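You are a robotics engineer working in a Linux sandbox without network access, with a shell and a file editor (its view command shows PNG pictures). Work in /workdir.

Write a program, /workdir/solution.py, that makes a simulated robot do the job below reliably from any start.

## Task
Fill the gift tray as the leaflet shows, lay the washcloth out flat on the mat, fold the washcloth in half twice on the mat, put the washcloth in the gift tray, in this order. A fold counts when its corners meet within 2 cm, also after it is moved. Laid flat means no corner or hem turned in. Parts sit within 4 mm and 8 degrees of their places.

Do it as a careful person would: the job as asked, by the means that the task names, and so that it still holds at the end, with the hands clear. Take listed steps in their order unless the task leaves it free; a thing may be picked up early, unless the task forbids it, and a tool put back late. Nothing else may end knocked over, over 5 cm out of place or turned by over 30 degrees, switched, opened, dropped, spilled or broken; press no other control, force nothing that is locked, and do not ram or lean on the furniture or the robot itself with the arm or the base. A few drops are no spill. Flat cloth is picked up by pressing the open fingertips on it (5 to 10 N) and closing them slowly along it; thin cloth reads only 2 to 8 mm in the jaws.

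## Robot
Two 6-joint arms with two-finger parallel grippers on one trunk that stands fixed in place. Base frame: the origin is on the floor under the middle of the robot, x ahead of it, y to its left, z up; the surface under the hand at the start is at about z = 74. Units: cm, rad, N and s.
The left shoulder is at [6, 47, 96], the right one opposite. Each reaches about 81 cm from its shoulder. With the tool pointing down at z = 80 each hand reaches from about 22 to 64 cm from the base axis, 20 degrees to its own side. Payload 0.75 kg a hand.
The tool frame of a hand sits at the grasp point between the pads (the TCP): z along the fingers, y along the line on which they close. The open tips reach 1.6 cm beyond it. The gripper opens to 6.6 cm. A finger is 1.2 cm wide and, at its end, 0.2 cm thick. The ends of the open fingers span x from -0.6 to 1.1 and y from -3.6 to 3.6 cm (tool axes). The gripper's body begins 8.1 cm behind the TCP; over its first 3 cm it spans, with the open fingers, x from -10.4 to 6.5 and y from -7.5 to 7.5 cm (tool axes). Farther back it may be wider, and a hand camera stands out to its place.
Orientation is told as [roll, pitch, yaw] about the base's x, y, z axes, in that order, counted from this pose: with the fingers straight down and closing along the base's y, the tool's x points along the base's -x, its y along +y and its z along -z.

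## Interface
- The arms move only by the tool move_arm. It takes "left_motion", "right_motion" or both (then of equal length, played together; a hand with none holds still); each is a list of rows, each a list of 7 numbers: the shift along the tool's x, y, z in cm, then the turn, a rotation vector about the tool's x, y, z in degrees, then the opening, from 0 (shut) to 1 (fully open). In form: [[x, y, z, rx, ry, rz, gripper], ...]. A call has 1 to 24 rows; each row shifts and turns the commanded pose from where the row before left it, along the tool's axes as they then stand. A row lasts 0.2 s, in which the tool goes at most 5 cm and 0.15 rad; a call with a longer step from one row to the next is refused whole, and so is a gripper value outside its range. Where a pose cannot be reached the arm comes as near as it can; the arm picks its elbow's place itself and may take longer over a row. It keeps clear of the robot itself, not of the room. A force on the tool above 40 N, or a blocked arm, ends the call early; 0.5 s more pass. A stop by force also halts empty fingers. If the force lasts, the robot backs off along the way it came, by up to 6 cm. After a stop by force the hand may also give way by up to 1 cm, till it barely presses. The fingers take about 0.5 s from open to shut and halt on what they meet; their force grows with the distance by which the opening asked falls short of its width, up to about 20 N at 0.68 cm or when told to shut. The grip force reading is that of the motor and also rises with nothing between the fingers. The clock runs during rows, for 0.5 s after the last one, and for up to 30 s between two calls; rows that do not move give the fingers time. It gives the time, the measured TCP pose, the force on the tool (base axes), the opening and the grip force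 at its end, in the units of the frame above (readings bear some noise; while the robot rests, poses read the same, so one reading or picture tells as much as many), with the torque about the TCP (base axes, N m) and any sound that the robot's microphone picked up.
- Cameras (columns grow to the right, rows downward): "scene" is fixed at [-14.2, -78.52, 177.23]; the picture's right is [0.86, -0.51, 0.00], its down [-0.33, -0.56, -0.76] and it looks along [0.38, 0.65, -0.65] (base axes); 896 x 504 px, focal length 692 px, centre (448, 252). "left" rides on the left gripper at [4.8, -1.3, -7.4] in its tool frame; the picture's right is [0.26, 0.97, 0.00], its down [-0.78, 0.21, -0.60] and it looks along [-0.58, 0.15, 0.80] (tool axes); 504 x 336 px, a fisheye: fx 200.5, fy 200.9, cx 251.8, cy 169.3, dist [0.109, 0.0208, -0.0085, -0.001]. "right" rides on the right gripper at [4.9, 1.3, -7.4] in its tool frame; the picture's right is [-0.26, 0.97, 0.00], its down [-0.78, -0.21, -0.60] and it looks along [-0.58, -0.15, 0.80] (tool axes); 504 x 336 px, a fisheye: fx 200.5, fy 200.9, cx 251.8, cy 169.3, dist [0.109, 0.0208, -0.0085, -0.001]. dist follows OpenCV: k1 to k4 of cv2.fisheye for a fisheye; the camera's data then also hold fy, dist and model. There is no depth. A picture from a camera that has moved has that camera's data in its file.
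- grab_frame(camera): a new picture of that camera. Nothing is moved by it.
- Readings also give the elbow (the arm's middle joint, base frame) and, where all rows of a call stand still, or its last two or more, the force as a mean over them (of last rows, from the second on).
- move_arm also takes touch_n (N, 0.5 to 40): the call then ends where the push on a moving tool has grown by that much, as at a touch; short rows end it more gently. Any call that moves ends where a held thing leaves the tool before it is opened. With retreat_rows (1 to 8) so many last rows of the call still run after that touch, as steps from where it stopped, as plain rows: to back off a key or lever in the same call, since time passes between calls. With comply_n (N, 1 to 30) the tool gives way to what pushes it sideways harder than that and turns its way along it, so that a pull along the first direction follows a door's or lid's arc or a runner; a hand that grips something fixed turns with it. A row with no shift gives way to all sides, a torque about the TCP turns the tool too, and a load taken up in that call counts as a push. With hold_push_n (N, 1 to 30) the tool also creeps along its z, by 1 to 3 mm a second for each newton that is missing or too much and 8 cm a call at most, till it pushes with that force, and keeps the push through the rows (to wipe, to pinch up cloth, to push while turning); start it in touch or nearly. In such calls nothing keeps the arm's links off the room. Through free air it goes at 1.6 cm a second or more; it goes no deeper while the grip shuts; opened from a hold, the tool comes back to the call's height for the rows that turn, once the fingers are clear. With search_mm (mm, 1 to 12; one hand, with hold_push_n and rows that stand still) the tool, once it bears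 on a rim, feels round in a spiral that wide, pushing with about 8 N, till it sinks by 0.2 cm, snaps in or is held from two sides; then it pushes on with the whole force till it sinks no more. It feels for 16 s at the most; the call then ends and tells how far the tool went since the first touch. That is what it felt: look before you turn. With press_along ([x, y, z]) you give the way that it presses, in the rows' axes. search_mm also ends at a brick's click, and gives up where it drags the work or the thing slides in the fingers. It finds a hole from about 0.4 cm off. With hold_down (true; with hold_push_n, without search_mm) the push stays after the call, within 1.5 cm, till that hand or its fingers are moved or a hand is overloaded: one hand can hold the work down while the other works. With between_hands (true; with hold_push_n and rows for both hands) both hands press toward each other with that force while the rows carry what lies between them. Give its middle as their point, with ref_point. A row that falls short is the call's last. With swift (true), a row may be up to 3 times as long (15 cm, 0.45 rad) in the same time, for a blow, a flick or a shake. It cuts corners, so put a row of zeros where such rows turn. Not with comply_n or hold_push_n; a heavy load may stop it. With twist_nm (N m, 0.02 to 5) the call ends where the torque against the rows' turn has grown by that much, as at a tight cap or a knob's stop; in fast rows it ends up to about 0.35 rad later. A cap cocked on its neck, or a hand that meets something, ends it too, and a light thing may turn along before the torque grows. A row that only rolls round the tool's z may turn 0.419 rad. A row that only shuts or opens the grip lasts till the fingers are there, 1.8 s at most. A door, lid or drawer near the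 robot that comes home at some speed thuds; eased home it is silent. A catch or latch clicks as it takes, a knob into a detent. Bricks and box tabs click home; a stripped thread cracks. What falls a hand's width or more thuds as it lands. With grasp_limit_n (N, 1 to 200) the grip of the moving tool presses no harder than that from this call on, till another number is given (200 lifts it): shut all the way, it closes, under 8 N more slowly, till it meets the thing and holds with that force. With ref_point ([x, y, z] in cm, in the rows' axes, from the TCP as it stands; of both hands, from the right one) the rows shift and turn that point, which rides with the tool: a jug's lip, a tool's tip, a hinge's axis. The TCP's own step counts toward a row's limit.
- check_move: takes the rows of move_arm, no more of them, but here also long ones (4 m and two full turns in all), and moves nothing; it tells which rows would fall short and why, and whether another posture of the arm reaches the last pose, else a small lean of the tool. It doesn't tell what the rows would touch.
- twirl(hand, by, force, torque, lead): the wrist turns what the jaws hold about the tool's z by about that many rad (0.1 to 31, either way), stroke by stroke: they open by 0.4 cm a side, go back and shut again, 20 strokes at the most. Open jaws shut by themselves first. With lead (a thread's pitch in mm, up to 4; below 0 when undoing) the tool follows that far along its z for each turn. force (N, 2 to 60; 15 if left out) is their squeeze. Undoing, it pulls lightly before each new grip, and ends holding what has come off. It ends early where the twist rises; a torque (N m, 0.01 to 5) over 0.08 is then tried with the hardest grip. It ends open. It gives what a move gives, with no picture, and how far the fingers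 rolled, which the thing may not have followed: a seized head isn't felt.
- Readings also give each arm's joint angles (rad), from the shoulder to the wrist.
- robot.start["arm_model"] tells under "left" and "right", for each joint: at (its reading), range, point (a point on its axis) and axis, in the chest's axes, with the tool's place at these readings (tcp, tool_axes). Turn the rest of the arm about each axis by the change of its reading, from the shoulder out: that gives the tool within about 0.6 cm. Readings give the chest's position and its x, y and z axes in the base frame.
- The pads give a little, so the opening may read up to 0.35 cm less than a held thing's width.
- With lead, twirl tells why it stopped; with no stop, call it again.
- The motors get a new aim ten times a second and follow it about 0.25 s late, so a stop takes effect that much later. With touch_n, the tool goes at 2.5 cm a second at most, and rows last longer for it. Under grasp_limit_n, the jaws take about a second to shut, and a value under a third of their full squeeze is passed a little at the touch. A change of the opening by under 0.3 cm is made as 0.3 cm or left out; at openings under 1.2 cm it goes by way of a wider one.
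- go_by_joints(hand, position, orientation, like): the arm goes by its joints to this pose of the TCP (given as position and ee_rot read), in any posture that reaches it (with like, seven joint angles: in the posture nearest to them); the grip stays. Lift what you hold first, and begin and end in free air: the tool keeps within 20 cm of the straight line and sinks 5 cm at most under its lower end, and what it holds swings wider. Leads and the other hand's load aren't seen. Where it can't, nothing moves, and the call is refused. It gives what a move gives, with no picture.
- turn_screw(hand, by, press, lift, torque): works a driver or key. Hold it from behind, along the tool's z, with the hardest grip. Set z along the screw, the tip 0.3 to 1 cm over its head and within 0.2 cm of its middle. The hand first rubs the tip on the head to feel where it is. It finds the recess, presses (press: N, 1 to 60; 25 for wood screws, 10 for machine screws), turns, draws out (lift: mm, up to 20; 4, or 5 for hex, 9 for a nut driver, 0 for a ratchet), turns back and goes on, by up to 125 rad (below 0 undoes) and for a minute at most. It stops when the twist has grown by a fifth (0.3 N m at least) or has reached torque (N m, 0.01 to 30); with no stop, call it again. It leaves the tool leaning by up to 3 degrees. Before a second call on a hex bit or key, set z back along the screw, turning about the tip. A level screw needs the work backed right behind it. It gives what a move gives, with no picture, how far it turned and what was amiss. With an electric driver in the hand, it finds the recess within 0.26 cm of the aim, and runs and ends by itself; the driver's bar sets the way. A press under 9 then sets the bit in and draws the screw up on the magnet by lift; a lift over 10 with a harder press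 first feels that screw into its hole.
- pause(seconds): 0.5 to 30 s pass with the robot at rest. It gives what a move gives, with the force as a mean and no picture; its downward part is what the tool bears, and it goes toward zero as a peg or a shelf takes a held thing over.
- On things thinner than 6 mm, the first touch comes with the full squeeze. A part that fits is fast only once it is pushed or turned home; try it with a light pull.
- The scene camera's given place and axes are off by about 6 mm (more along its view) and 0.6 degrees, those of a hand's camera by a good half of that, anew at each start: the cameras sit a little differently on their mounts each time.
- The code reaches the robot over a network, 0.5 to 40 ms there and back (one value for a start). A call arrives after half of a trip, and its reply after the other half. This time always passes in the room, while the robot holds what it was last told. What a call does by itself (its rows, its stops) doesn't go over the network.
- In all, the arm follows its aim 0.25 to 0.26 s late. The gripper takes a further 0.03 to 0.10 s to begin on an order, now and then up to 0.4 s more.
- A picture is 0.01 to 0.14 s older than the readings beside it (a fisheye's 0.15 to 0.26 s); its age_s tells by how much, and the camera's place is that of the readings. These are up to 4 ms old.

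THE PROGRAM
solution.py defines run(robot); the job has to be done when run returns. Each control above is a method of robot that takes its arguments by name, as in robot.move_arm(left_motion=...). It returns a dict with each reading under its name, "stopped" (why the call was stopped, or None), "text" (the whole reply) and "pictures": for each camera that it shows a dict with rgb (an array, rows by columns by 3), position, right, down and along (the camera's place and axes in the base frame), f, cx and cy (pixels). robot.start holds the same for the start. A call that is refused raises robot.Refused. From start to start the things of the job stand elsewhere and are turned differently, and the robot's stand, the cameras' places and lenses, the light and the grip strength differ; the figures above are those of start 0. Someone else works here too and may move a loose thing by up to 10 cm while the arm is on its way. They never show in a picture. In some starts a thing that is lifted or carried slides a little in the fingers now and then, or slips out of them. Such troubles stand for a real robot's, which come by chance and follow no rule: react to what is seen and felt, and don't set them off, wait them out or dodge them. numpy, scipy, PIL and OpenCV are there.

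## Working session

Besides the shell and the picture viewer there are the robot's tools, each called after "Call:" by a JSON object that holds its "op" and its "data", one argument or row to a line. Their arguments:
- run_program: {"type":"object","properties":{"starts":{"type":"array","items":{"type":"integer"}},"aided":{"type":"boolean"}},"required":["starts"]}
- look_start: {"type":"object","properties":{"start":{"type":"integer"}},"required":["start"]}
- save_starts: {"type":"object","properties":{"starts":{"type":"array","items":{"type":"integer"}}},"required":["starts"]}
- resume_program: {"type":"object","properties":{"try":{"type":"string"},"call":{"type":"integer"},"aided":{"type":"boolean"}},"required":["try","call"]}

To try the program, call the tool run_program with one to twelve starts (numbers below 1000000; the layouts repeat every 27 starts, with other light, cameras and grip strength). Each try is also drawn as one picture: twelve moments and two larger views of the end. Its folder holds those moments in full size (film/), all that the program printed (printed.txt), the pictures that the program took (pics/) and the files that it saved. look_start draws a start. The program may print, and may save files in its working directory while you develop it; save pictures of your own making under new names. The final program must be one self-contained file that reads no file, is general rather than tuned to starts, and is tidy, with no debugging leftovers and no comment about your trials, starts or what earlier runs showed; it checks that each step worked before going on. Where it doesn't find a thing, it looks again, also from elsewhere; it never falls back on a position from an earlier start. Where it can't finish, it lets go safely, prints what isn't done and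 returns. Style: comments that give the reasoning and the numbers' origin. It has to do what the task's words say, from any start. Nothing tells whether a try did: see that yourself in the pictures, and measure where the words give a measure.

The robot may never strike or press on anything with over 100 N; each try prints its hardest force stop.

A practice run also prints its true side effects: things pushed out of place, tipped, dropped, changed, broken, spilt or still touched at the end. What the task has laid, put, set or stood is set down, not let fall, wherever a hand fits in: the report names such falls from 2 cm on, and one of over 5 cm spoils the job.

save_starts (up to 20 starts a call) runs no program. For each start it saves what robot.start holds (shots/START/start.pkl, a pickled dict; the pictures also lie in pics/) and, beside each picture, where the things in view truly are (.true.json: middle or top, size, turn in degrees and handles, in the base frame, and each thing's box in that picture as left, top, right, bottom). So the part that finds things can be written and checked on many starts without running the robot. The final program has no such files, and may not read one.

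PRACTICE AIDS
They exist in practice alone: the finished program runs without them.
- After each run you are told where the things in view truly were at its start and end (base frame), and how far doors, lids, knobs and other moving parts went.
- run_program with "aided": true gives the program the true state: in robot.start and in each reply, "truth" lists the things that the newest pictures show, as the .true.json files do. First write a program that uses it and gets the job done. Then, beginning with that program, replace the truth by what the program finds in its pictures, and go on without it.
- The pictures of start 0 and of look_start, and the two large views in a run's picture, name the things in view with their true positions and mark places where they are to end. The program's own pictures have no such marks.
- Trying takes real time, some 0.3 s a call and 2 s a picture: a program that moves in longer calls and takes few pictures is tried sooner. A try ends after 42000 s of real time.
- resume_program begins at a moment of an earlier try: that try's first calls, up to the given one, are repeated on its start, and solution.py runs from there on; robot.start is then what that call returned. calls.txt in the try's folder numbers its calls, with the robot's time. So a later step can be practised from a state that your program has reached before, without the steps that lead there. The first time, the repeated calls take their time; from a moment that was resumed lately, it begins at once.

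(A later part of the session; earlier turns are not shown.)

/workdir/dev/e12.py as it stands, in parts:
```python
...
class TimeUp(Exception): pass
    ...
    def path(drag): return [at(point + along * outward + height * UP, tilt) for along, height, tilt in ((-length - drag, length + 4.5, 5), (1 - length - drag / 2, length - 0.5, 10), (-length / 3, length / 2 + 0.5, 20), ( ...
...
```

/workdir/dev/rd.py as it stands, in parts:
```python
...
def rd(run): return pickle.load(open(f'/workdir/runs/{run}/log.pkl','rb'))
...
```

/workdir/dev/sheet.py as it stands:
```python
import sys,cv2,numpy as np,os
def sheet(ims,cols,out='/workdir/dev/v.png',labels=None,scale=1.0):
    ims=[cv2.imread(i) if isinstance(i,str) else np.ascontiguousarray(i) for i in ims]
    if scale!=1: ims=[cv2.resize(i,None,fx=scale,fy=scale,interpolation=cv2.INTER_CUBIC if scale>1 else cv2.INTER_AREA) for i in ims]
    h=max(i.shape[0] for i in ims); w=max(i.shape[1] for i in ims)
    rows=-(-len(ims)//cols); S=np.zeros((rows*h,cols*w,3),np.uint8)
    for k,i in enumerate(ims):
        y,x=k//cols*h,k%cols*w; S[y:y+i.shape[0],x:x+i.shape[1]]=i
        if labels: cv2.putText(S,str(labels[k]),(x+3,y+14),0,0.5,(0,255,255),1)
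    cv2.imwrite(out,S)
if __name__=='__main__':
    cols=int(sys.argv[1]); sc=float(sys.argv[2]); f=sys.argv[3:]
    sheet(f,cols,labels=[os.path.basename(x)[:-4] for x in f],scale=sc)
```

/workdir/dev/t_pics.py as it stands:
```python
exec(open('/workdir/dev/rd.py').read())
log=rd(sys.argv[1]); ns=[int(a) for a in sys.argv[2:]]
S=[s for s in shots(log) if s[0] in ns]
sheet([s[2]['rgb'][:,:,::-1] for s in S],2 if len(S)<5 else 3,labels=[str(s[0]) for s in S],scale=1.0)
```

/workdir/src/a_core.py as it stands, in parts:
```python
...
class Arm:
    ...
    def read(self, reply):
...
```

```bash
cd /workdir && cat > dev/t_slips.py <<'E'
exec(open('/workdir/dev/rd.py').read())
import re
for d in sorted(glob.glob('/workdir/runs/0[12]*_start*')):
    run=os.path.basename(d)
    if not os.path.exists(d+'/log.pkl'): continue
    try: log=rd(run)
    except Exception as e: continue
    S=[(k['n'],k['text']) for n,k,r in log if n=='note' and k['tag']=='say']
    if not any(t.startswith('take ') for n,t in S): continue
    takes=[t.split('[')[0][5:].strip() for n,t in S if t.startswith('take ')]
    out=[];cur=None;ways=0
    for n,t in S:
        if t.startswith('take '): cur=t.split('[')[0][5:].strip()
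        if t.startswith('way'): ways+=1
        if t.startswith('seated'): 
            if ways: out.append(f'{cur}:{ways}')
            ways=0
        if t.startswith('LOST'): out.append(f'<{n} {t[5:45]}>')
    print(run,len(takes),'takes',' '.join(out))
    del log
E
python3 dev/t_slips.py
```

```text
010_start54 14 takes <86 the left hand missed the insert> <100 the left hand missed the insert> <114 the left hand missed the insert> <130 the insert slipped out of the left hand> insert:1 card:1 soap:1 candle:1 bottle:1 lip balm:1
010_start60 4 takes <62 the insert slipped out of the left hand> insert:1 <99 the insert is not in its seat>
010_start66 3 takes 
010_start72 3 takes <72 the insert slipped out of the right hand>
010_start73 3 takes 
010_start78 4 takes insert:1 <101 the insert is not in its seat>
012_start128 13 takes <71 the insert slipped out of the left hand> <86 the insert slipped out of the left hand> <125 the insert slipped out of the right hand> insert:2 card:1 <244 the soap would not go into the insert> soap:7 candle:1 bottle:1 lip balm:1
012_start131 7 takes <112 the insert would not go into the tray> <161 the insert would not go into the tray> <207 the insert would not go into the tray> <256 the insert would not go into the tray> <306 the insert would not go into the tray>
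012_start132 10 takes <78 the insert is no longer where it was> insert:2 card:1 soap:1 candle:1 bottle:1 lip balm:1
012_start81 10 takes <77 the insert cannot be brought within reac> <94 the insert cannot be brought within reac> insert:2 card:1 soap:1 candle:1 bottle:1 lip balm:2
012_start87 7 takes insert:1 <100 the insert is not in its seat> <121 the insert is no longer where it was> insert:1 <171 the insert is not in its seat> <189 the right hand has no grip on the insert> <209 the card rest is no longer where it was>
012_start93 8 takes <77 the insert is no longer where it was> <137 the insert would not go into the tray> insert:4 card:1 <225 the soap is no longer where it was> <237 the soap cannot be brought within reach> soap:1 <287 the soap is not in its seat> soap:1 <339 the soap is not in its seat> <352 the soap cannot be brought within reach>
012_start94 11 takes <108 the insert would not go into the tray> insert:3 card:2 soap:1 candle:1 bottle:1 lip balm:1
012_start98 10 takes <67 the insert is no longer where it was> insert:2 card:6 soap:2 candle:2 bottle:1 lip balm:1
012_start99 10 takes <107 the insert would not go into the tray> insert:4 card:2 soap:1 candle:1 bottle:1 <301 the lip balm would not go into the inser> <362 the lip balm would not go into the inser> <368 the lip balm cannot be brought within re> <380 the lip balm cannot be brought within re> <392 the lip balm cannot be brought within re>
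013_start135 10 takes insert:1 card:1 soap:1 candle:1 bottle:1 lip balm:2
013_start141 14 takes insert:1 <117 the left hand missed the card rest> card:1 soap:1 <283 the candle would not go into the insert> <361 the candle would not go into the insert> <435 the candle would not go into the insert> candle:16 <526 the candle is not in its seat> <538 the candle cannot be brought within reac>
013_start146 3 takes <65 the insert cannot be brought within reac> <84 the insert cannot be brought within reac> <103 the insert cannot be brought within reac> <122 the insert cannot be brought within reac> insert:1 <195 the insert is not in its seat>
013_start147 10 takes insert:1 card:1 soap:1 candle:1 bottle:1 lip balm:1
013_start152 13 takes <111 the right hand missed the insert> insert:1 <170 the insert is not in its seat> <197 the insert slipped out of the right hand> insert:1 card:1 soap:1 candle:1 bottle:1 lip balm:1
013_start153 10 takes insert:1 card:1 soap:1 candle:1 bottle:1 lip balm:1
013_start154 9 takes insert:1 <124 the right hand missed the card> <141 the right hand missed the card> card:2 soap:2 candle:1 <262 the candle is not in its seat> <283 the candle slipped out of the right hand> <289 the candle cannot be brought within reac> <295 the candle cannot be brought within reac> <301 the candle cannot be brought within reac>
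013_start158 5 takes <119 the insert would not go into the tray> <188 the insert would not go into the tray> insert:5 <233 the insert is not in its seat> <254 the insert is no longer where it was> <275 the insert is no longer where it was>
014_start141 12 takes insert:1 <109 the insert is not in its seat> insert:1 card:1 soap:1 candle:1 bottle:1 lip balm:1
014_start146 10 takes insert:1 card:1 soap:1 candle:1 bottle:1 lip balm:1
014_start40 1 takes <112 a hand was stopped on its way> <222 the pinch did not take all layers> <291 the pinch did not take all layers> <324 the pinch did not take all layers>
014_start46 1 takes <92 the left hand missed the cloth> <176 the pinch did not take both layers> <210 the cloth's tip is no longer where it wa> <287 the cloth's tip is out of reach>
014_start51 1 takes <63 the cloth's tip is no longer where it wa> <119 the cloth's tip is out of reach> <136 the cloth's tip is out of reach> <153 the cloth's tip is out of reach> <212 the pinch did not take both layers> <226 the pinch did not take both layers> <240 the pinch did not take both layers> <298 a hand was stopped on its way> <311 the left hand missed the cloth>
014_start57 4 takes 
017_start162 10 takes insert:1 card:1 soap:1 candle:1 bottle:1 lip balm:1
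017_start163 1 takes 
017_start165 12 takes <104 the insert is no longer where it was> <163 the insert would not go into the tray> <205 the right hand cannot reach [42.  0. 77.> insert:3 card:1 soap:1 candle:1 bottle:1 lip balm:1 <418 the left hand missed the cloth>
017_start167 1 takes <163 the cloth's tip is out of reach> <356 the left hand missed the cloth> <423 the left hand missed the cloth> <451 a hand was stopped on its way> <464 the cloth's tip is out of reach>
017_start169 1 takes <543 the right hand missed the cloth>
017_start170 1 takes <295 the cloth's tip is out of reach> <388 the cloth's tip is out of reach> <411 a hand was stopped on its way> <509 the cloth's tip is out of reach>
017_start171 1 takes 
017_start174 1 takes 
017_start184 1 takes <111 the left hand cannot reach [52.  5. 79.]>
020_start190 1 takes 
020_start192 11 takes <128 the insert would not go into the tray> insert:2 card:1 soap:1 candle:1 bottle:1 lip balm:1 <359 the cloth's tip is no longer where it wa>
020_start193 1 takes <204 the right hand cannot reach [34. 10. 76.>
020_start194 12 takes insert:1 <108 the insert is not in its seat> insert:1 <159 the insert is not in its seat> insert:1 card:1 soap:1 candle:1 bottle:1 lip balm:1
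020_start199 1 takes <198 the right hand missed the cloth> <279 the pinch did not take both layers> <293 the pinch did not take both layers>
020_start200 1 takes <60 the cloth's tip is out of reach> <315 the left hand missed the cloth>
020_start202 1 takes <297 the right hand missed the cloth>
020_start208 1 takes 
022_start217 1 takes <339 layer missed> <350 a hand was stopped on its way>
022_start226 1 takes <139 a hand was stopped on its way> <153 a hand was stopped on its way> <166 a hand was stopped on its way>
022_start227 1 takes <62 the cloth's tip is out of reach> <269 a hand was stopped on its way> <291 layer missed> <311 layer missed>
022_start231 1 takes <156 a hand was stopped on its way> <169 a hand was stopped on its way> <242 the left hand missed the cloth>
022_start233 1 takes 
022_start234 1 takes <190 a hand was stopped on its way> <203 the right hand missed the cloth> <313 layer missed> <333 layer missed> <344 a hand was stopped on its way>
022_start242 1 takes <234 unfold missed>
023_start244 1 takes 
023_start247 1 takes <89 the left hand missed the cloth> <201 a hand was stopped on its way> <244 the left hand missed the cloth>
023_start253 1 takes 
023_start254 1 takes <61 the cloth's tip is out of reach>
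023_start256 1 takes 
023_start258 1 takes <212 unfold missed> <322 a hand was stopped on its way>
023_start262 1 takes <209 a hand was stopped on its way> <228 the right hand missed the cloth>
023_start269 1 takes 
024_start271 1 takes <170 a hand was stopped on its way> <259 the right hand missed the cloth> <365 a hand was stopped on its way> <390 a hand was stopped on its way> <520 a hand was stopped on its way>
024_start274 4 takes <84 the insert slipped out of the right hand> <106 the insert slipped out of the right hand> <121 the insert is no longer where it was> <142 the insert is no longer where it was> <163 the insert is no longer where it was>
024_start277 8 takes <111 the right hand missed the insert> insert:1 card:5 <247 the card is not in its seat> <286 the right hand missed the card> <326 the right hand missed the card> <359 the card is no longer where it was> <386 the card is no longer where it was>
024_start280 1 takes <160 a hand was stopped on its way>
024_start282 12 takes <63 the insert slipped out of the left hand> insert:1 <128 the card rest slipped out of the left ha> card:2 soap:1 candle:1 bottle:1 lip balm:1 <328 the left hand missed the cloth> <347 a hand was stopped on its way> <479 a hand was stopped on its way> <516 the left hand missed the cloth>
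024_start283 1 takes <417 a hand was stopped on its way>
024_start291 9 takes <39 the insert is no longer where it was> insert:1 card:1 soap:1 candle:1 bottle:1 lip balm:1 <455 the washcloth does not lie in its place> <515 the left hand missed the cloth>
024_start293 11 takes insert:1 <113 the insert is not in its seat> insert:1 card:1 soap:1 candle:1 bottle:1 lip balm:1 <362 the left hand missed the cloth> <509 a hand was stopped on its way> <530 a hand was stopped on its way> <574 the right hand missed the cloth>
024_start296 1 takes <375 a hand was stopped on its way> <474 a hand was stopped on its way>
```

View /workdir/dev/v.png

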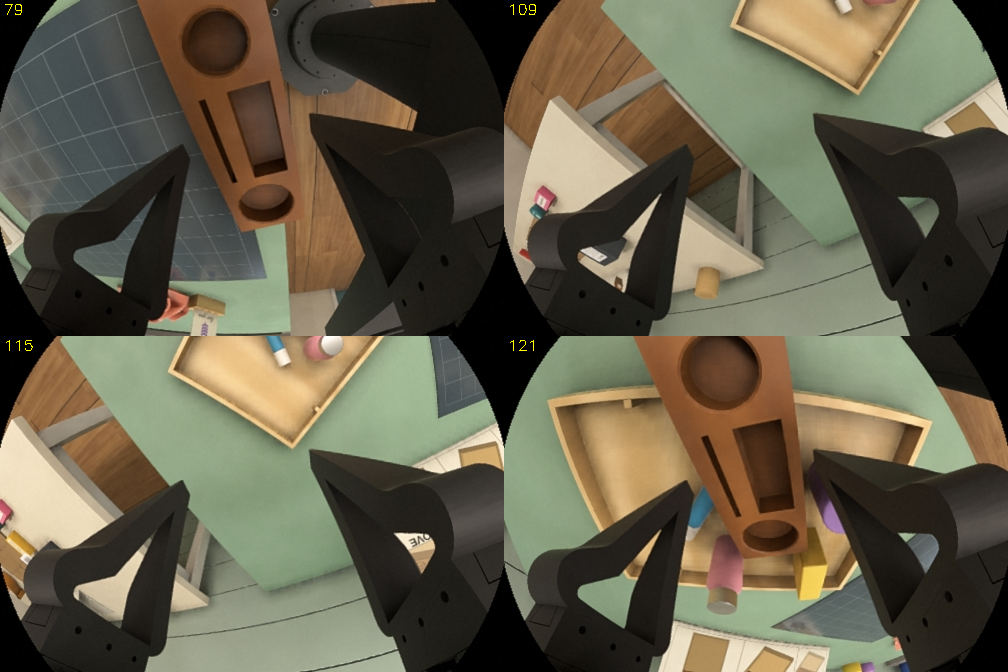

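```bash
cd /workdir && cat src/c_shapes.py && sed -n 1,338p src/b_view.py | grep -n "^def \|^class \|    def " && sed -n '/^def fit_edges/,/^def [a-z_]*(/p' src/b_view.py
```

```text
# ---------------------------------------------------------------------------
# The things' shapes, measured in close pictures. Each has its origin in the
# middle of its foot, x along its length.
# ---------------------------------------------------------------------------

def ring(x, y, radius, z, count=32):
    """Points of a circle, each with its tangent."""
    angles = np.arange(count) * 2 * np.pi / count
    cos, sin, zero = np.cos(angles), np.sin(angles), np.zeros(count)
    return np.c_[x + radius * cos, y + radius * sin, zero + z, -sin, cos, zero]


def lattice(low, high, spacing=0.6):
    axes = [np.linspace(a, b, int((b - a) / spacing) + 2) for a, b in zip(low, high)]
    return np.stack(np.meshgrid(*axes), -1).reshape(-1, 3)


def box_solid(low, high):
    return np.r_[np.c_[np.eye(3), high], np.c_[-np.eye(3), -np.array(low)]]


class Block:
    """A box-shaped part: its solid, points that fill it, its corners and edges."""

    def __init__(self, colour, length, width, height, x=0.0, y=0.0):
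        foot, top = (rectangle(x, y, length, width, z) for z in (0.0, height))
        self.colour, self.corners = colour, np.r_[foot, top]
        self.solid, self.points = box_solid(foot[0], top[2]), lattice(foot[0], top[2])
        self.lines = np.vstack([polyline(foot), polyline(top)] + [polyline(pair, closed=False) for pair in zip(foot, top)])

    def edges(self, eye):
        return self.lines


class Drum:
    """A round part; the edges of its sides depend on where it is seen from."""

    def __init__(self, colour, diameter, low, high):
        self.colour, self.radius, self.ends = colour, diameter / 2, (low, high)
        self.rims = np.vstack([ring(0, 0, self.radius, z) for z in self.ends])
        self.corners = self.rims[:, :3]
        sides = np.c_[ring(0, 0, 1, 0, 16)[:, :3], np.full(16, 0.98 * self.radius)]
        self.solid = np.r_[sides, [[0, 0, 1, high], [0, 0, -1, -low]]]
        self.points = np.vstack([ring(0, 0, radius, z, 16)[:, :3] for z in np.linspace(low, high, 8)
                                 for radius in (self.radius, self.radius / 2)])

    def edges(self, eye):
        half = np.degrees(np.arccos(min(1.0, self.radius / (norm(eye[:2]) + 1e-9))))
        feet = [self.radius * heading(bearing(eye) + turn) for turn in (half, -half)]
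        return np.vstack([self.rims] + [polyline([foot + UP * z for z in self.ends], 0.2, False) for foot in feet])


class Shape:
    """`parts` are convex; `lines` are edges beyond (or, with own_edges off, in place
    of) theirs. `period` is the turn after which it looks the same, 0 if round."""

    def __init__(self, name, parts, period, lines=(), own_edges=True, topples=False):
        self.name, self.parts, self.period = name, parts, period
        self.lines, self.own_edges = list(lines), own_edges
        self.points = np.vstack([part.points for part in parts])
        self.low, self.high = self.points.min(0), self.points.max(0)
        self.size, self.middle = self.high - self.low, (self.low + self.high) / 2
        # The ways in which it can rest, each with its middle over the origin.
        turns = [(0, 0, 0)] + [(0, 90, 0)] * topples + [(90, 0, 0)] * (topples and period > 0)
        self.stances = []
        for turn in turns:
            R = rot(np.radians(turn))
            self.stances.append(pose(UP * (np.abs(R) @ self.size)[2] / 2 - R @ self.middle, R))

    def edges(self, eye):
        return np.vstack([part.edges(eye) for part in self.parts if self.own_edges] + self.lines)


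TRAY_FLOOR, TRAY_RIM, INSERT_TOP, POCKET_DEPTH = 0.5, 2.4, 3.0, 1.6
TRAY = Shape("tray", [Block("any wood", 21.2, 27.6, TRAY_FLOOR)]
             + [Block("any wood", 0.6, 27.6, TRAY_RIM, x=x) for x in (-10.3, 10.3)]
             + [Block("any wood", 21.2, 0.6, TRAY_RIM, y=y) for y in (-13.5, 13.5)]
             + [Block("any wood", 0.6, 0.6, TRAY_RIM, x, 6.9) for x in (-9.7, 9.7)], 180, own_edges=False,
             lines=[polyline(rectangle(0, 0, *size), 0.4)
                    for size in ((21.2, 27.6, 0), (21.2, 27.6, TRAY_RIM), (20.0, 26.4, TRAY_RIM))])
CANDLE = Shape("candle", [Drum("purple", 4.2, 0, 5.0)], 0, topples=True)
BOTTLE = Shape("bottle", [Drum("pink", 3.2, 0, 5.5), Drum(None, 2.4, 6.0, 7.2)], 0, topples=True)
BALM = Shape("lip balm", [Drum("blue", 1.6, 0, 4.6), Drum("white", 1.7, 4.6, 6.4)], 0, topples=True)
SOAP = Shape("soap", [Block("yellow", 6.0, 2.2, 4.8)], 180, topples=True)
CARD = Shape("card", [Block("white", 6.0, 0.25, 7.0)], 180)
REST = Shape("card rest", [Block("wood", 7.4, 3.2, 2.6)], 180)
# Where the leaflet puts the parts: the insert behind the tray's two stops with
# its slot toward the end wall, and the gifts in the pockets of the insert.
BAY = pose((0, 10.2, TRAY_FLOOR))
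POCKETS = {CARD: (-1.07, 1.65), SOAP: (-1.07, -1.0), CANDLE: (-7.16, 0.0), BOTTLE: (4.58, 0.0), BALM: (8.25, 0.0)}
INSERT = Shape("insert", [Block("walnut", 19.8, 5.8, INSERT_TOP)], 360, lines=[
    polyline(rectangle(*POCKETS[CARD], 6.15, 0.35, INSERT_TOP)),
    polyline(rectangle(*POCKETS[SOAP], 6.15, 2.35, INSERT_TOP)),
    *(ring(*POCKETS[shape], radius, INSERT_TOP) for shape, radius in ((CANDLE, 2.175), (BOTTLE, 1.68), (BALM, 0.93)))])
SEATS = {shape: pose((*place, INSERT_TOP - POCKET_DEPTH)) for shape, place in POCKETS.items()} | {INSERT: BAY}
7:def finger_solids(width, margin=0.0):
21:def entry(origin, directions, solid):
29:def sample(image, pixels):
37:def disc(radius):
41:class View:
44:    def __init__(self, picture, camera, arm):
64:    def eye(self):
67:    def own_rays(self, pixels):
74:    def rays(self, pixels):
77:    def project(self, points):
84:    def on_level(self, pixels, z):
89:    def at(self, image, points):
92:    def find_table_colour(self):
101:    def balance(self, table_colour):
113:    def mask(self, colour):
123:    def moved_to(self, tool):
151:def polyline(corners, spacing=0.25, closed=True):
163:def rectangle(x, y, length, width, z):
168:def find_edges(view, M, edges, image, reach, kind="step", least=3.0):
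199:def fit_edges(sightings, M, prior, spread, scale):
203:    def misses(pose_):
228:def mat_guesses(view):
245:def fit_mat(view, guess):
273:def adjust(arms, sightings, mat):
276:    def unpack(x):
279:    def misses(x):
293:def sight_mat(view, mat):
304:def calibrate(body):
def fit_edges(sightings, M, prior, spread, scale):
    """Robust Gauss-Newton fit of the pose M to (view, offset, points, pixels,
    normals) sightings, held to a prior pose by the spreads of its six
    coordinates. Returns the pose, the misses in pixels and the information."""
    def misses(pose_):
        return np.concatenate([((view.project(apply(offset @ pose_, points)) - pixels) * normals).sum(1)
                               for view, offset, points, pixels, normals in sightings])

    stiffness = np.diag(1 / np.square(spread))
    for _ in range(4):
        miss = misses(M)
        J = np.array([(misses(M @ from_six(step)) - miss) / 1e-4 for step in np.eye(6) * 1e-4]).T
        # Neighbouring points share their errors, so each counts as good to 1 px at best.
        weights = 1 / (1 + (miss / scale) ** 2) ** 2 / max(1.0, scale) ** 2
        information = (J.T * weights) @ J + stiffness
        M = M @ from_six(-np.linalg.solve(information, (J.T * weights) @ miss + stiffness @ to_six(inv(prior) @ M)))
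    return M, misses(M), information


# ---------------------------------------------------------------------------
# The mat as a calibration target
# ---------------------------------------------------------------------------

MAT_HALF, MAT_TOP, MAT_PITCH = 19.0, TABLE + 0.2, 3.8   # 38 cm square, ruled in 9 x 9 cells
MAT_OUTLINE = polyline(rectangle(0, 0, 2 * MAT_HALF, 2 * MAT_HALF, 0), 0.5)
MAT_GRID = np.vstack([polyline(np.array([[k, -4.5, 0], [k, 4.5, 0]])[:, order] * MAT_PITCH, 0.5, False)
                      for k in np.arange(-4.5, 5) for order in ([0, 1, 2], [1, 0, 2])])


def mat_guesses(view):
```

```bash
cd /workdir
cat src/i_fold.py src/j_job.py
```

```text
# ---------------------------------------------------------------------------
# Folding the cloth
# ---------------------------------------------------------------------------

# The half that comes to lie on top has the shorter way, so the first fold's line lies a little
# nearer to it, and it slants by half of SKEW, since moving a fold moves its edge twice as far.
FOLD_SHIFT, FOLD_SKEW = -0.5, 0.55


def middles_of(corners):
    return (corners + np.roll(corners, 1, axis=0)) / 2


class Folder(Spreader):
    """The first fold is made by pinching the cloth on the fold's line and lifting it, so that
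    both halves hang down equally long, and laying it down trailing. That leaves a strip across
    the mat, open toward the robot. The second fold lays its near end on its far one."""

    def __init__(self, robot):
        super().__init__(robot)
        self.cloth_at, self.held, self.misses = None, [], 0
        self.chance = np.random.default_rng(0)
        self.layers, self.open_corners = None, []

    def easiest_pinch(self, arm, point, closing, opening=PINCH):
        """Of the two yaws that close along a direction, the one with the more upright pose."""
        azimuth = arm.azimuth(point)
        yaws = sorted((azimuth + wrap(bearing(closing) + turn - azimuth) for turn in (90, -90)), key=lambda yaw: abs(yaw - azimuth))
        found = [(self.pinch_pose(arm, point, yaw, opening), yaw) for yaw in yaws]
        return min(((M, yaw) for M, yaw in found if M is not None), key=lambda pair: lean_of(pair[0]), default=None)

    def still_there(self, view, corners):
        """Whether a picture shows the cloth's edges within 0.8 cm of a figure's sides."""
        x, y, z, dx, dy, _ = polyline(corners, 1.0).T
        points, outward = np.c_[x, y, z], 0.8 * np.c_[dy, -dx, 0 * z]
        shown = (view.at(view.clear, points + outward) > 0.99) & (view.at(view.clear, points - outward) > 0.99)
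        right = view.at(view.mask("cloth"), points - outward) - view.at(view.mask("cloth"), points + outward) > 0.5
        say("still there", shown.sum(), right[shown].mean() if shown.any() else None)
        return shown.any() and right[shown].mean() > 0.6

    def pinch_on(self, targets, corners, opening=PINCH, depth=PRESS):
        self.go({arm: [self.above(arm, M)] for arm, M in targets.items()}, openings={arm: opening for arm in targets})
        if not self.still_there(self.look(next(iter(targets))), corners):
            raise Lost("the washcloth is no longer where it was")
        return self.press_and_close(targets, depth)

    def side_pinches(self, corners):
        """Poses and yaws for pinching both side hems on the line of the first fold, or None."""
        middles, plan = middles_of(corners), {}
        for arm in self.arms:
            k = np.argmax(arm.side * middles[:, 1])
            inward = unit(middles[k - 2] - middles[k])
            shift = FOLD_SHIFT + (FOLD_SKEW if arm is self.folding_arm() else -FOLD_SKEW)
            point = np.r_[(middles[k] + 1.5 * inward + shift * AHEAD)[:2], MAT_TOP + CLOTH_LAYER]
            plan[arm] = self.easiest_pinch(arm, point, np.cross(inward, UP))
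        return plan if all(plan.values()) else None

    def take_sides(self, corners):
        """Pinches both side hems; returns the middle, span, swing and yaws of the hold."""
        plan = self.side_pinches(corners)
        self.pinch_on({arm: M for arm, (M, _) in plan.items()}, corners)
        if min(arm.width for arm in self.arms) < CLOTH_LAYER:
            raise Lost("a hand missed the washcloth")
        left, right = (tips_of(M) for M, _ in plan.values())
        return (left + right) / 2, norm(left - right), wrap(bearing(left - right) - 90), {arm: yaw for arm, (_, yaw) in plan.items()}

    def slide(self, corners):
        """Slides the flat cloth to its place; it is stiff enough to be pushed."""
        middle, span, swing, yaws = self.take_sides(corners)
        self.cloth_at, self.held = self.cloth_centre(), []
        start = self.abreast(middle + 0.7 * UP, span, swing, yaws)
        end = self.abreast(self.cloth_at + 0.9 * UP, span, 0, {arm: yaw - swing for arm, yaw in yaws.items()})
        self.go({arm: start[arm] + end[arm] for arm in self.arms}, 5, free=False)
        self.release(self.arms)

    def spread(self):
        """Returns the corners of the cloth, once it lies flat on the mat."""
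        best, stalled, slides = 0.0, 0, 0
        for _ in range(30):
            outline = self.find_cloth()
            corners = outline.box()[0]
            flat = self.lies_flat(outline) and self.side_pinches(corners)
            if flat and self.on_mat(corners):
                return corners
            best, stalled = (outline.area, 0) if outline.area > best + 30 else (best, stalled + 1)
            try:
                slides = slides + 1 if flat and slides < 2 else 0
                if slides:
                    self.slide(corners)
                else:
                    self.lay_again(outline, outline.tips(), stalled > 3 and best < 780)
                    self.misses = 0
                    if stalled > 3:
                        best, stalled = 0.0, 0
            except Lost as reason:
                say("LOST", reason)
                self.put_down()
        raise Trouble("the washcloth could not be laid out flat")

    def folding_arm(self):
        """The hand that makes the second fold, from its own side."""
        return self.nearest(self.mat[:3, 3])

    def fold_once(self, corners):
        middle, span, swing, yaws = self.take_sides(corners)
        length = CLOTH_SIDE / 2 - PINCH / 2
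        lifts = [self.abreast(middle + height * UP, span, swing, yaws) for height in (3, length + 3)]
        self.go({arm: lifts[0][arm] + lifts[1][arm] for arm in self.arms}, 12, free=False)
        # The strip ends as near to the folding hand as the mat and the robot's plate allow.
        x, y = self.mat[:2, 3]
        end = np.array([max(44, x - 2.5), np.clip(6.5 * self.folding_arm().side, y - 3.2, y + 3.2), MAT_TOP])
        holds = {arm: (arm.side * span / 2 * heading(90), yaws[arm] - swing) for arm in self.arms}
        self.cloth_at = end - 6 * AHEAD
        self.go(self.lay_paths(holds, end, AHEAD, length, 7), 12, free=False)
        self.release(self.arms, AHEAD)

    # ---- seeing how the corners lie

    def in_sight(self, eye, points):
        """For each of some points, whether none of the known things hides it."""
        frames = [(inv(thing.pose), part.solid) for thing in self.known() for part in thing.shape.parts]
        return np.all([entry(apply(M, eye), apply(M, points) - apply(M, eye), solid) > 1 for M, solid in frames], axis=0)

    def eyeing(self, arm, eye, corner):
        """A pose with the camera at a place and a corner in free view, or None. Corners
        float by up to 3.5 cm, and the hand stays above that."""
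        around = np.array([corner.at(*offset) for offset in itertools.product((-3.5, 1), (-3.5, 1), (0, 3))])
        lens, found = arm.mount()[:3, 3], []
        leans = itertools.product((15, 30, 45), (bearing(corner.point - eye), arm.azimuth(eye)))
        for (tilt, lean), yaw in itertools.product([(0, 0), *leans], range(0, 360, 20)):
            M = arm.hand(eye, yaw, tilt, lean, lens)
            if apply(M, HAND_CORNERS)[:, 2].min() > corner.point[2] + 4.5:
                view = arm.view.moved_to(M)
                if view.at(view.clear, around).min() > 0.99:
                    # The lens is sharpest in the middle, and turning the wrist takes time.
                    turn = norm(rotvec(M[:3, :3].T @ arm.tool[:3, :3]))
                    found.append((norm(view.project(corner.point) - view.centre) / 100 + tilt / 60 + turn / 2, len(found), M))
        return next((M for _, _, M in sorted(found) if arm.can(M) and self.clear_of_things(raised(M, -1), FULL_OPEN)), None)

    def glance(self, arms, corner, offset):
        """A picture of a corner from an offset, by the first hand that can take it, or None.
        The eye comes nearer, and then looks more steeply, where the reach or the tray is in its way."""
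        edges = [corner.at(*point, 0.3) for point in ((0, 0), (-2.5, 0), (0, -2.5))]
        for slant, arm, scale in itertools.product(((1, 1), (1, 0.5), (0.5, 1), (0.5, 0.5)), arms, (1, 0.7)):
            eye = corner.at(*scale * np.r_[slant, 1] * offset)
            M = self.eyeing(arm, eye, corner) if not any(offset[:2]) or self.in_sight(eye, edges).all() else None
            if M is not None:
                self.travel(arm, M, FULL_OPEN)
                return self.look(arm)
        return None

    def inspect(self, corner, offsets):
        """Looks at a corner from above and then from low down, for the guesses to be fitted to."""
        arms = sorted(self.arms, key=lambda arm: -arm.side * corner.point[1])
        view = self.glance(arms, corner, (0, 0, 18))
        if view is None:
            raise Lost("the washcloth's corners are out of sight")
        sights = [corner.follow(view)]
        views = [self.glance(arms, corner, (*offset, 14)) for offset in offsets]
        self.layers.sights[corner.stage] = sights + list(filter(None, map(corner.sight, filter(None, views))))

    def measure(self, stages, way, out, length):
        """Finds the folded cloth, checks its size and notes its open corners, which are
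        to face `out`, and along `way` or, at the strip's near end, against it."""
        outline = self.find_cloth()
        corners = outline.box()[0]
        sides = corners - np.roll(corners, 1, axis=0)
        R = spin(np.average([wrap(bearing(side) - bearing(way), 90) for side in sides], weights=norm(sides)))
        way, out = R @ way, R @ out
        self.open_corners = []
        for stage in stages:
            first = -way if stage == NEAR_END else way
            self.open_corners.append(Corner(stage, self.ground(corners[np.argmax(corners @ (first + out))]), first, out))
        size = np.ptp(outline.points @ np.c_[way, out], axis=0)
        say("size", size, round(outline.area), bearing(way).round())
        # The corners' spread of up to 2 cm adds to a side, and the bulge of a fold takes 1 cm off.
        if np.abs(size - (length + 0.7, CLOTH_SIDE / 2 + 0.7)).max() > 2.3 or outline.area < 0.8 * size.prod():
            raise Lost("the washcloth is not folded in half")
        return outline

    def judge(self, least):
        self.layers.sift()
        say("odds", self.layers.odds())
        if self.layers.odds() < least:
            raise Lost("the washcloth's corners do not meet")

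    def check_strip(self, least):
        self.layers = Layers(self.chance)
        self.measure((FAR_END, NEAR_END), -self.folding_arm().side * heading(90), -AHEAD, CLOTH_SIDE)
        for corner in self.open_corners:
            self.inspect(corner, ((0, -16), (0, 14)))
        self.judge(least)

    def check_packet(self, stage, way, out, least):
        """Seen from inside, the top corner stands out most; from outside, the bottom one."""
        outline = self.measure((stage,), way, out, CLOTH_SIDE / 2)
        if not (self.in_tray(outline.points) if stage == IN_TRAY else self.on_mat(outline.points)):
            raise Lost("the washcloth does not lie in its place")
        self.inspect(*self.open_corners, [(offset, offset) for offset in (-11, -20, 8, 17)])
        self.judge(least)

    # ---- the second fold

    @staticmethod
    def scooping(arm, point, inward, tilt, yaw=None):
        """A pose whose jaws close along a direction, with the fingers tilted that way."""
        if yaw is None:
            yaw = arm.azimuth(point) + wrap(bearing(inward) + 90 - arm.azimuth(point), 180)
        return arm.leaning(arm.hand(point, yaw, tilt, bearing(inward), TIPS), TIPS)

    @staticmethod
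    def bearing_down(arm, M, opening):
        """A pose lowered till the lower fingertip presses on the mat with about 10 N. Against
        a table the arm gives 1 cm to 22 N at 45 cm from its shoulder, and to 10 N at 58 cm."""
        lowest = apply(M, [[x, side * opening / 2, TIP] for x in (-0.1, 0.9) for side in (1, -1)])[:, 2].min()
        depth = np.clip(0.45 * (norm((M[:3, 3] - arm.shoulder)[:2]) / 45) ** 3, 0.35, 0.9)
        return raised(M, MAT_TOP - depth - lowest)

    def fold_again(self):
        """Scoops up both layers at the strip's near end, with the outer finger on the mat, and
        lays them on the far end. All is measured from the middle between a corner's layers."""
        arm, (far, near), opening, tilt = self.folding_arm(), self.open_corners, 4.6, 11
        other, way, out = self.other(arm), far.first, far.second
        self.rise(arm)
        self.go({arm: [self.scooping(arm, near.at(-2, -2, 12), way, 0)], other: [other.viewing(far.point, 30, -other.side * 60, 12, 5)]},
                openings={arm: opening, other: FULL_OPEN})
        start = self.layers.middle(near, self.look(arm))
        point = start + (opening / 2 - 1.17) * way - 4.86 * out
        M = self.scooping(arm, point, way, tilt)
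        self.stage("before", start=start, d=way, h=-out)
        self.go({arm: [raised(M, 3.0)]}, 15)
        self.go({arm: [raised(M, 2.0)]}, 5)
        self.go({arm: [self.bearing_down(arm, M, opening)]}, 4, free=False)
        self.stage("pressed")
        self.grip(arm, 0)
        self.go({arm: [self.scooping(arm, point + way + 4.5 * UP, way, tilt)]}, 8)
        self.stage("lifted")
        if arm.width < 1.5 * CLOTH_LAYER:
            raise Lost("the pinch did not take both layers")
        # The pinch has drawn the strip along by about 2 cm.
        far.point = far.at(-2, 0, 0)
        goal = self.layers.middle(far, self.look(other))
        self.stage("goal", goal=goal)
        self.make_way(other, pose(goal))
        # The pinched part unrolls by 4 cm when it is let go, and by less from a thick, short pinch.
        end = goal - (4.08 - 3.3 * max(0.0, arm.width - 0.7)) * way - 4.67 * out
        arc = [self.scooping(arm, end + along * way + height * UP, way, 0)
               for along, height in ((-16.8, 7.5), (-11.3, 10), (-4.8, 9), (-1.4, 5.7), (0, 2.6))]
        self.go({arm: arc[:-1]}, 9)
        self.go({arm: arc[-1:]}, 5)
        self.stage("down")
        self.cloth_at, self.open_corners = far.at(-7.5, -7.5, 0), [far]
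        self.release([arm], way, 3.5)
        self.stage("released")
        return way, out

    def unfold(self):
        """Lays the folded cloth out anew, by its top layer at the open corners."""
        corners, self.open_corners, self.held = self.open_corners, [], []
        outline = self.find_cloth()
        tips = [tip for tip in outline.tips() if any(norm(tip.point - corner.point) < 5 for corner in corners)]
        if tips and outline.area < 0.65 * CLOTH_SIDE ** 2:
            self.lay_again(outline, tips, layers=4 // len(corners))

    def stage(self, *a, **k):
        pass


# ---------------------------------------------------------------------------
# Putting the folded cloth into the tray, and the job as a whole
# ---------------------------------------------------------------------------

# The packet is gripped at one open edge, so far inside the open corner along and across that
# edge. Once it is laid down again, the fingertips are so far from its middle.
PACKET_GRIP, PACKET_MIDDLE = np.array([-4.0, -2.2]), np.array([2.6, 5.7])
# The fingertips' way along that edge's direction, their height and their tilt. They rise over
# the packet, so that it is not dragged, and come down trailing it, so that nothing turns under.
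PACKET_LIFT = ((-1, 3.2, 25), (-3.8, 6.3, 20), (-10, 11, 10), (-10.5, 16, 5))
PACKET_LAY = ((-12.7, 16.5, 5), (-10.9, 11.5, 10), (-3.8, 6.3, 20), (-1, 3.2, 25), (0, 1.5, 25))
PACKET_HANG = 17.5   # from the grip to the farthest corner


class Worker(Folder):

    def packet_path(self, point, out, yaw, steps):
        return [self.scooping(self.right, point + along * out + height * UP, -out, tilt, yaw) for along, height, tilt in steps]

    def roll_on(self, path):
        """The right wrist's widest roll on a path; None if it is out of reach or passes the roll's end."""
        rolls = [self.right.solve(M)[5] for M in path] if self.right.can(*path) else None
        return np.abs(rolls).max() if rolls and np.ptp(rolls) < 2 else None

    def tray_lays(self, corner, yaw):
        """For a grip with some yaw, the ways to lay the packet into the tray, as cost, path and
        the directions that the open edges then face. The open corner is best seen if it points
        away from the insert and to where the hand can go."""
        tray, found = self.things[TRAY].pose, []
        centre = apply(tray, CLOTH_PLACE)
        for turn in (0, 180, -90):
            change = yaw_of(tray) + turn - bearing(corner.second)
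            way, out = spin(change) @ corner.first, spin(change) @ corner.second
            path = self.packet_path(centre + PACKET_MIDDLE @ (way, out), out, yaw + change, PACKET_LAY)
            roll = self.roll_on(path + [shifted(path[-1], 2 * out + UP)])
            if roll is not None and all(self.clear_of_things(M, 4.5 if M is path[-1] else 1.5) for M in path):
                eye = centre + 17 * (way + out)
                awkward = max(0.0, 22 - eye[0], norm((eye - self.right.shoulder)[:2]) - 52) / 5 + 2 * (way @ tray[:3, 1] > 0.5)
                found.append((roll / 4 + awkward, path, way, out))
        return found

    def take_packet(self, corner):
        """Scoops up all four layers; returns the hand's yaw. The jaws close by steps while the hand
        tilts, so that the outer finger stays on the mat and the inner one does not ruck the top layer."""
        arm, out, plans = self.right, corner.second, []
        for yaw in bearing(out) + np.array([90, -90]):
            path = self.packet_path(corner.at(*PACKET_GRIP, 0), out, yaw, ((0, -1, 12), (0, -1, 26)) + PACKET_LIFT)
            above = arm.viewing(corner.at(-1, -1, 0), 21, yaw, 0, 5)
            roll = None if above is None else self.roll_on([above] + path)
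            if roll is not None:
                plans += [(cost + roll / 4 + 5 * (roll > 2.85), yaw, above) for cost, *_ in self.tray_lays(corner, yaw)]
        if not plans:
            raise Lost("the washcloth cannot be carried to the tray")
        _, yaw, above = min(plans, key=lambda plan: plan[0])
        self.travel(arm, above, 5.6)
        corner.follow(self.look(arm))
        point = corner.at(*PACKET_GRIP, 0)
        self.stage("cbefore", arm)
        self.go({arm: self.packet_path(point, out, yaw, ((0, 7, 12), (0, 3.6, 12)))}, 15)
        self.go({arm: self.packet_path(point, out, yaw, ((0, 2.6, 12),))}, 5)
        for opening, tilt in ((5.6, 12), (3.7, 17), (2.0, 26)):
            M = self.bearing_down(arm, self.scooping(arm, point, -out, tilt, yaw), opening)
            self.move_both({arm: [M]}, 4, {arm: opening}, free=False)
        self.grip(arm, 0)
        self.stage("cshut", arm)
        if arm.width < 3.2 * CLOTH_LAYER:
            raise Lost("the pinch did not take all four layers")
        self.go({arm: self.packet_path(point, out, yaw, PACKET_LIFT)}, 12)
        self.stage("chang", arm)
        return yaw

    def tray_stayed(self, view):
        """Whether bare ground begins within 1.2 cm of each wall that shows past the hanging cloth."""
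        ground, clear = view.mask("table") | view.mask("mat"), view.clear & ~view.mask("cloth")
        corners = apply(self.things[TRAY].pose, rectangle(0, 0, *TRAY.size[:2], TRAY_RIM))
        for start, end in zip(corners, np.roll(corners, -1, axis=0)):
            outer, inner = (np.linspace(start, end, 20)[2:-2] + side * np.cross(unit(end - start), UP) for side in (1.2, -1.2))
            shown = (np.minimum(view.at(clear, outer), view.at(clear, inner)) > 0.99) & self.in_sight(view.eye, outer)
            right = view.at(ground, outer) - view.at(ground, inner) > 0.5
            say("wall", shown.sum(), right[shown].sum())
            if shown.sum() > 5 and right[shown].mean() < 0.3:
                return False
        return True

    def over_tray(self, corner, yaw):
        """Brings the hanging packet over the gifts to where it is to come down; returns that lay."""
        arm, lays = self.right, self.tray_lays(corner, yaw)
        if not lays:
            raise Lost("the tray is out of reach")
        _, path, way, out = min(lays, key=lambda lay: lay[0])
        height = self.top(self.things[TRAY]) + PACKET_HANG
        self.go({arm: [arm.leaning(raised(M, height - tips_of(M)[2]), TIPS) for M in (arm.tool, path[0])]}, 15)
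        return path, way, out

    def put_in_tray(self):
        """Returns the directions that the packet's open edges face in the tray."""
        arm, (corner,), tray = self.right, self.open_corners, self.things[TRAY]
        yaw = self.take_packet(corner)
        path, way, out = self.over_tray(corner, yaw)
        if not self.tray_stayed(self.look(arm)):
            self.find(tray)
            path, way, out = self.over_tray(corner, yaw)
        self.go({arm: path}, 10)
        self.stage("claid", arm)
        self.cloth_at = apply(tray.pose, CLOTH_PLACE)
        self.release([arm], 1.5 * out, 4.5)
        self.stage("cdone", arm)
        return way, out

    def do_cloth(self):
        """Cloth does not fold the same way twice. So it is unfolded and done again till its corners
        are likely to meet in the tray, and the more often it has been done, the less is asked."""
        self.cloth_at, self.cloth_points = self.cloth_points.mean(0), np.zeros((0, 3))
        for least in (0.8, 0.8, 0.8, 0.7, 0.7, 0.6, 0.5, 0.3, 0, 0):
            try:
                if self.open_corners:
                    self.unfold()
                self.fold_once(self.spread())
                self.check_strip(0.3 * least)
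                self.check_packet(ON_MAT, *self.fold_again(), 0.6 * least)
                return self.check_packet(IN_TRAY, *self.put_in_tray(), least)
            except Lost as reason:
                say("LOST", reason)
                self.put_down()
        raise Trouble("the washcloth could not be folded and put into the tray")
```

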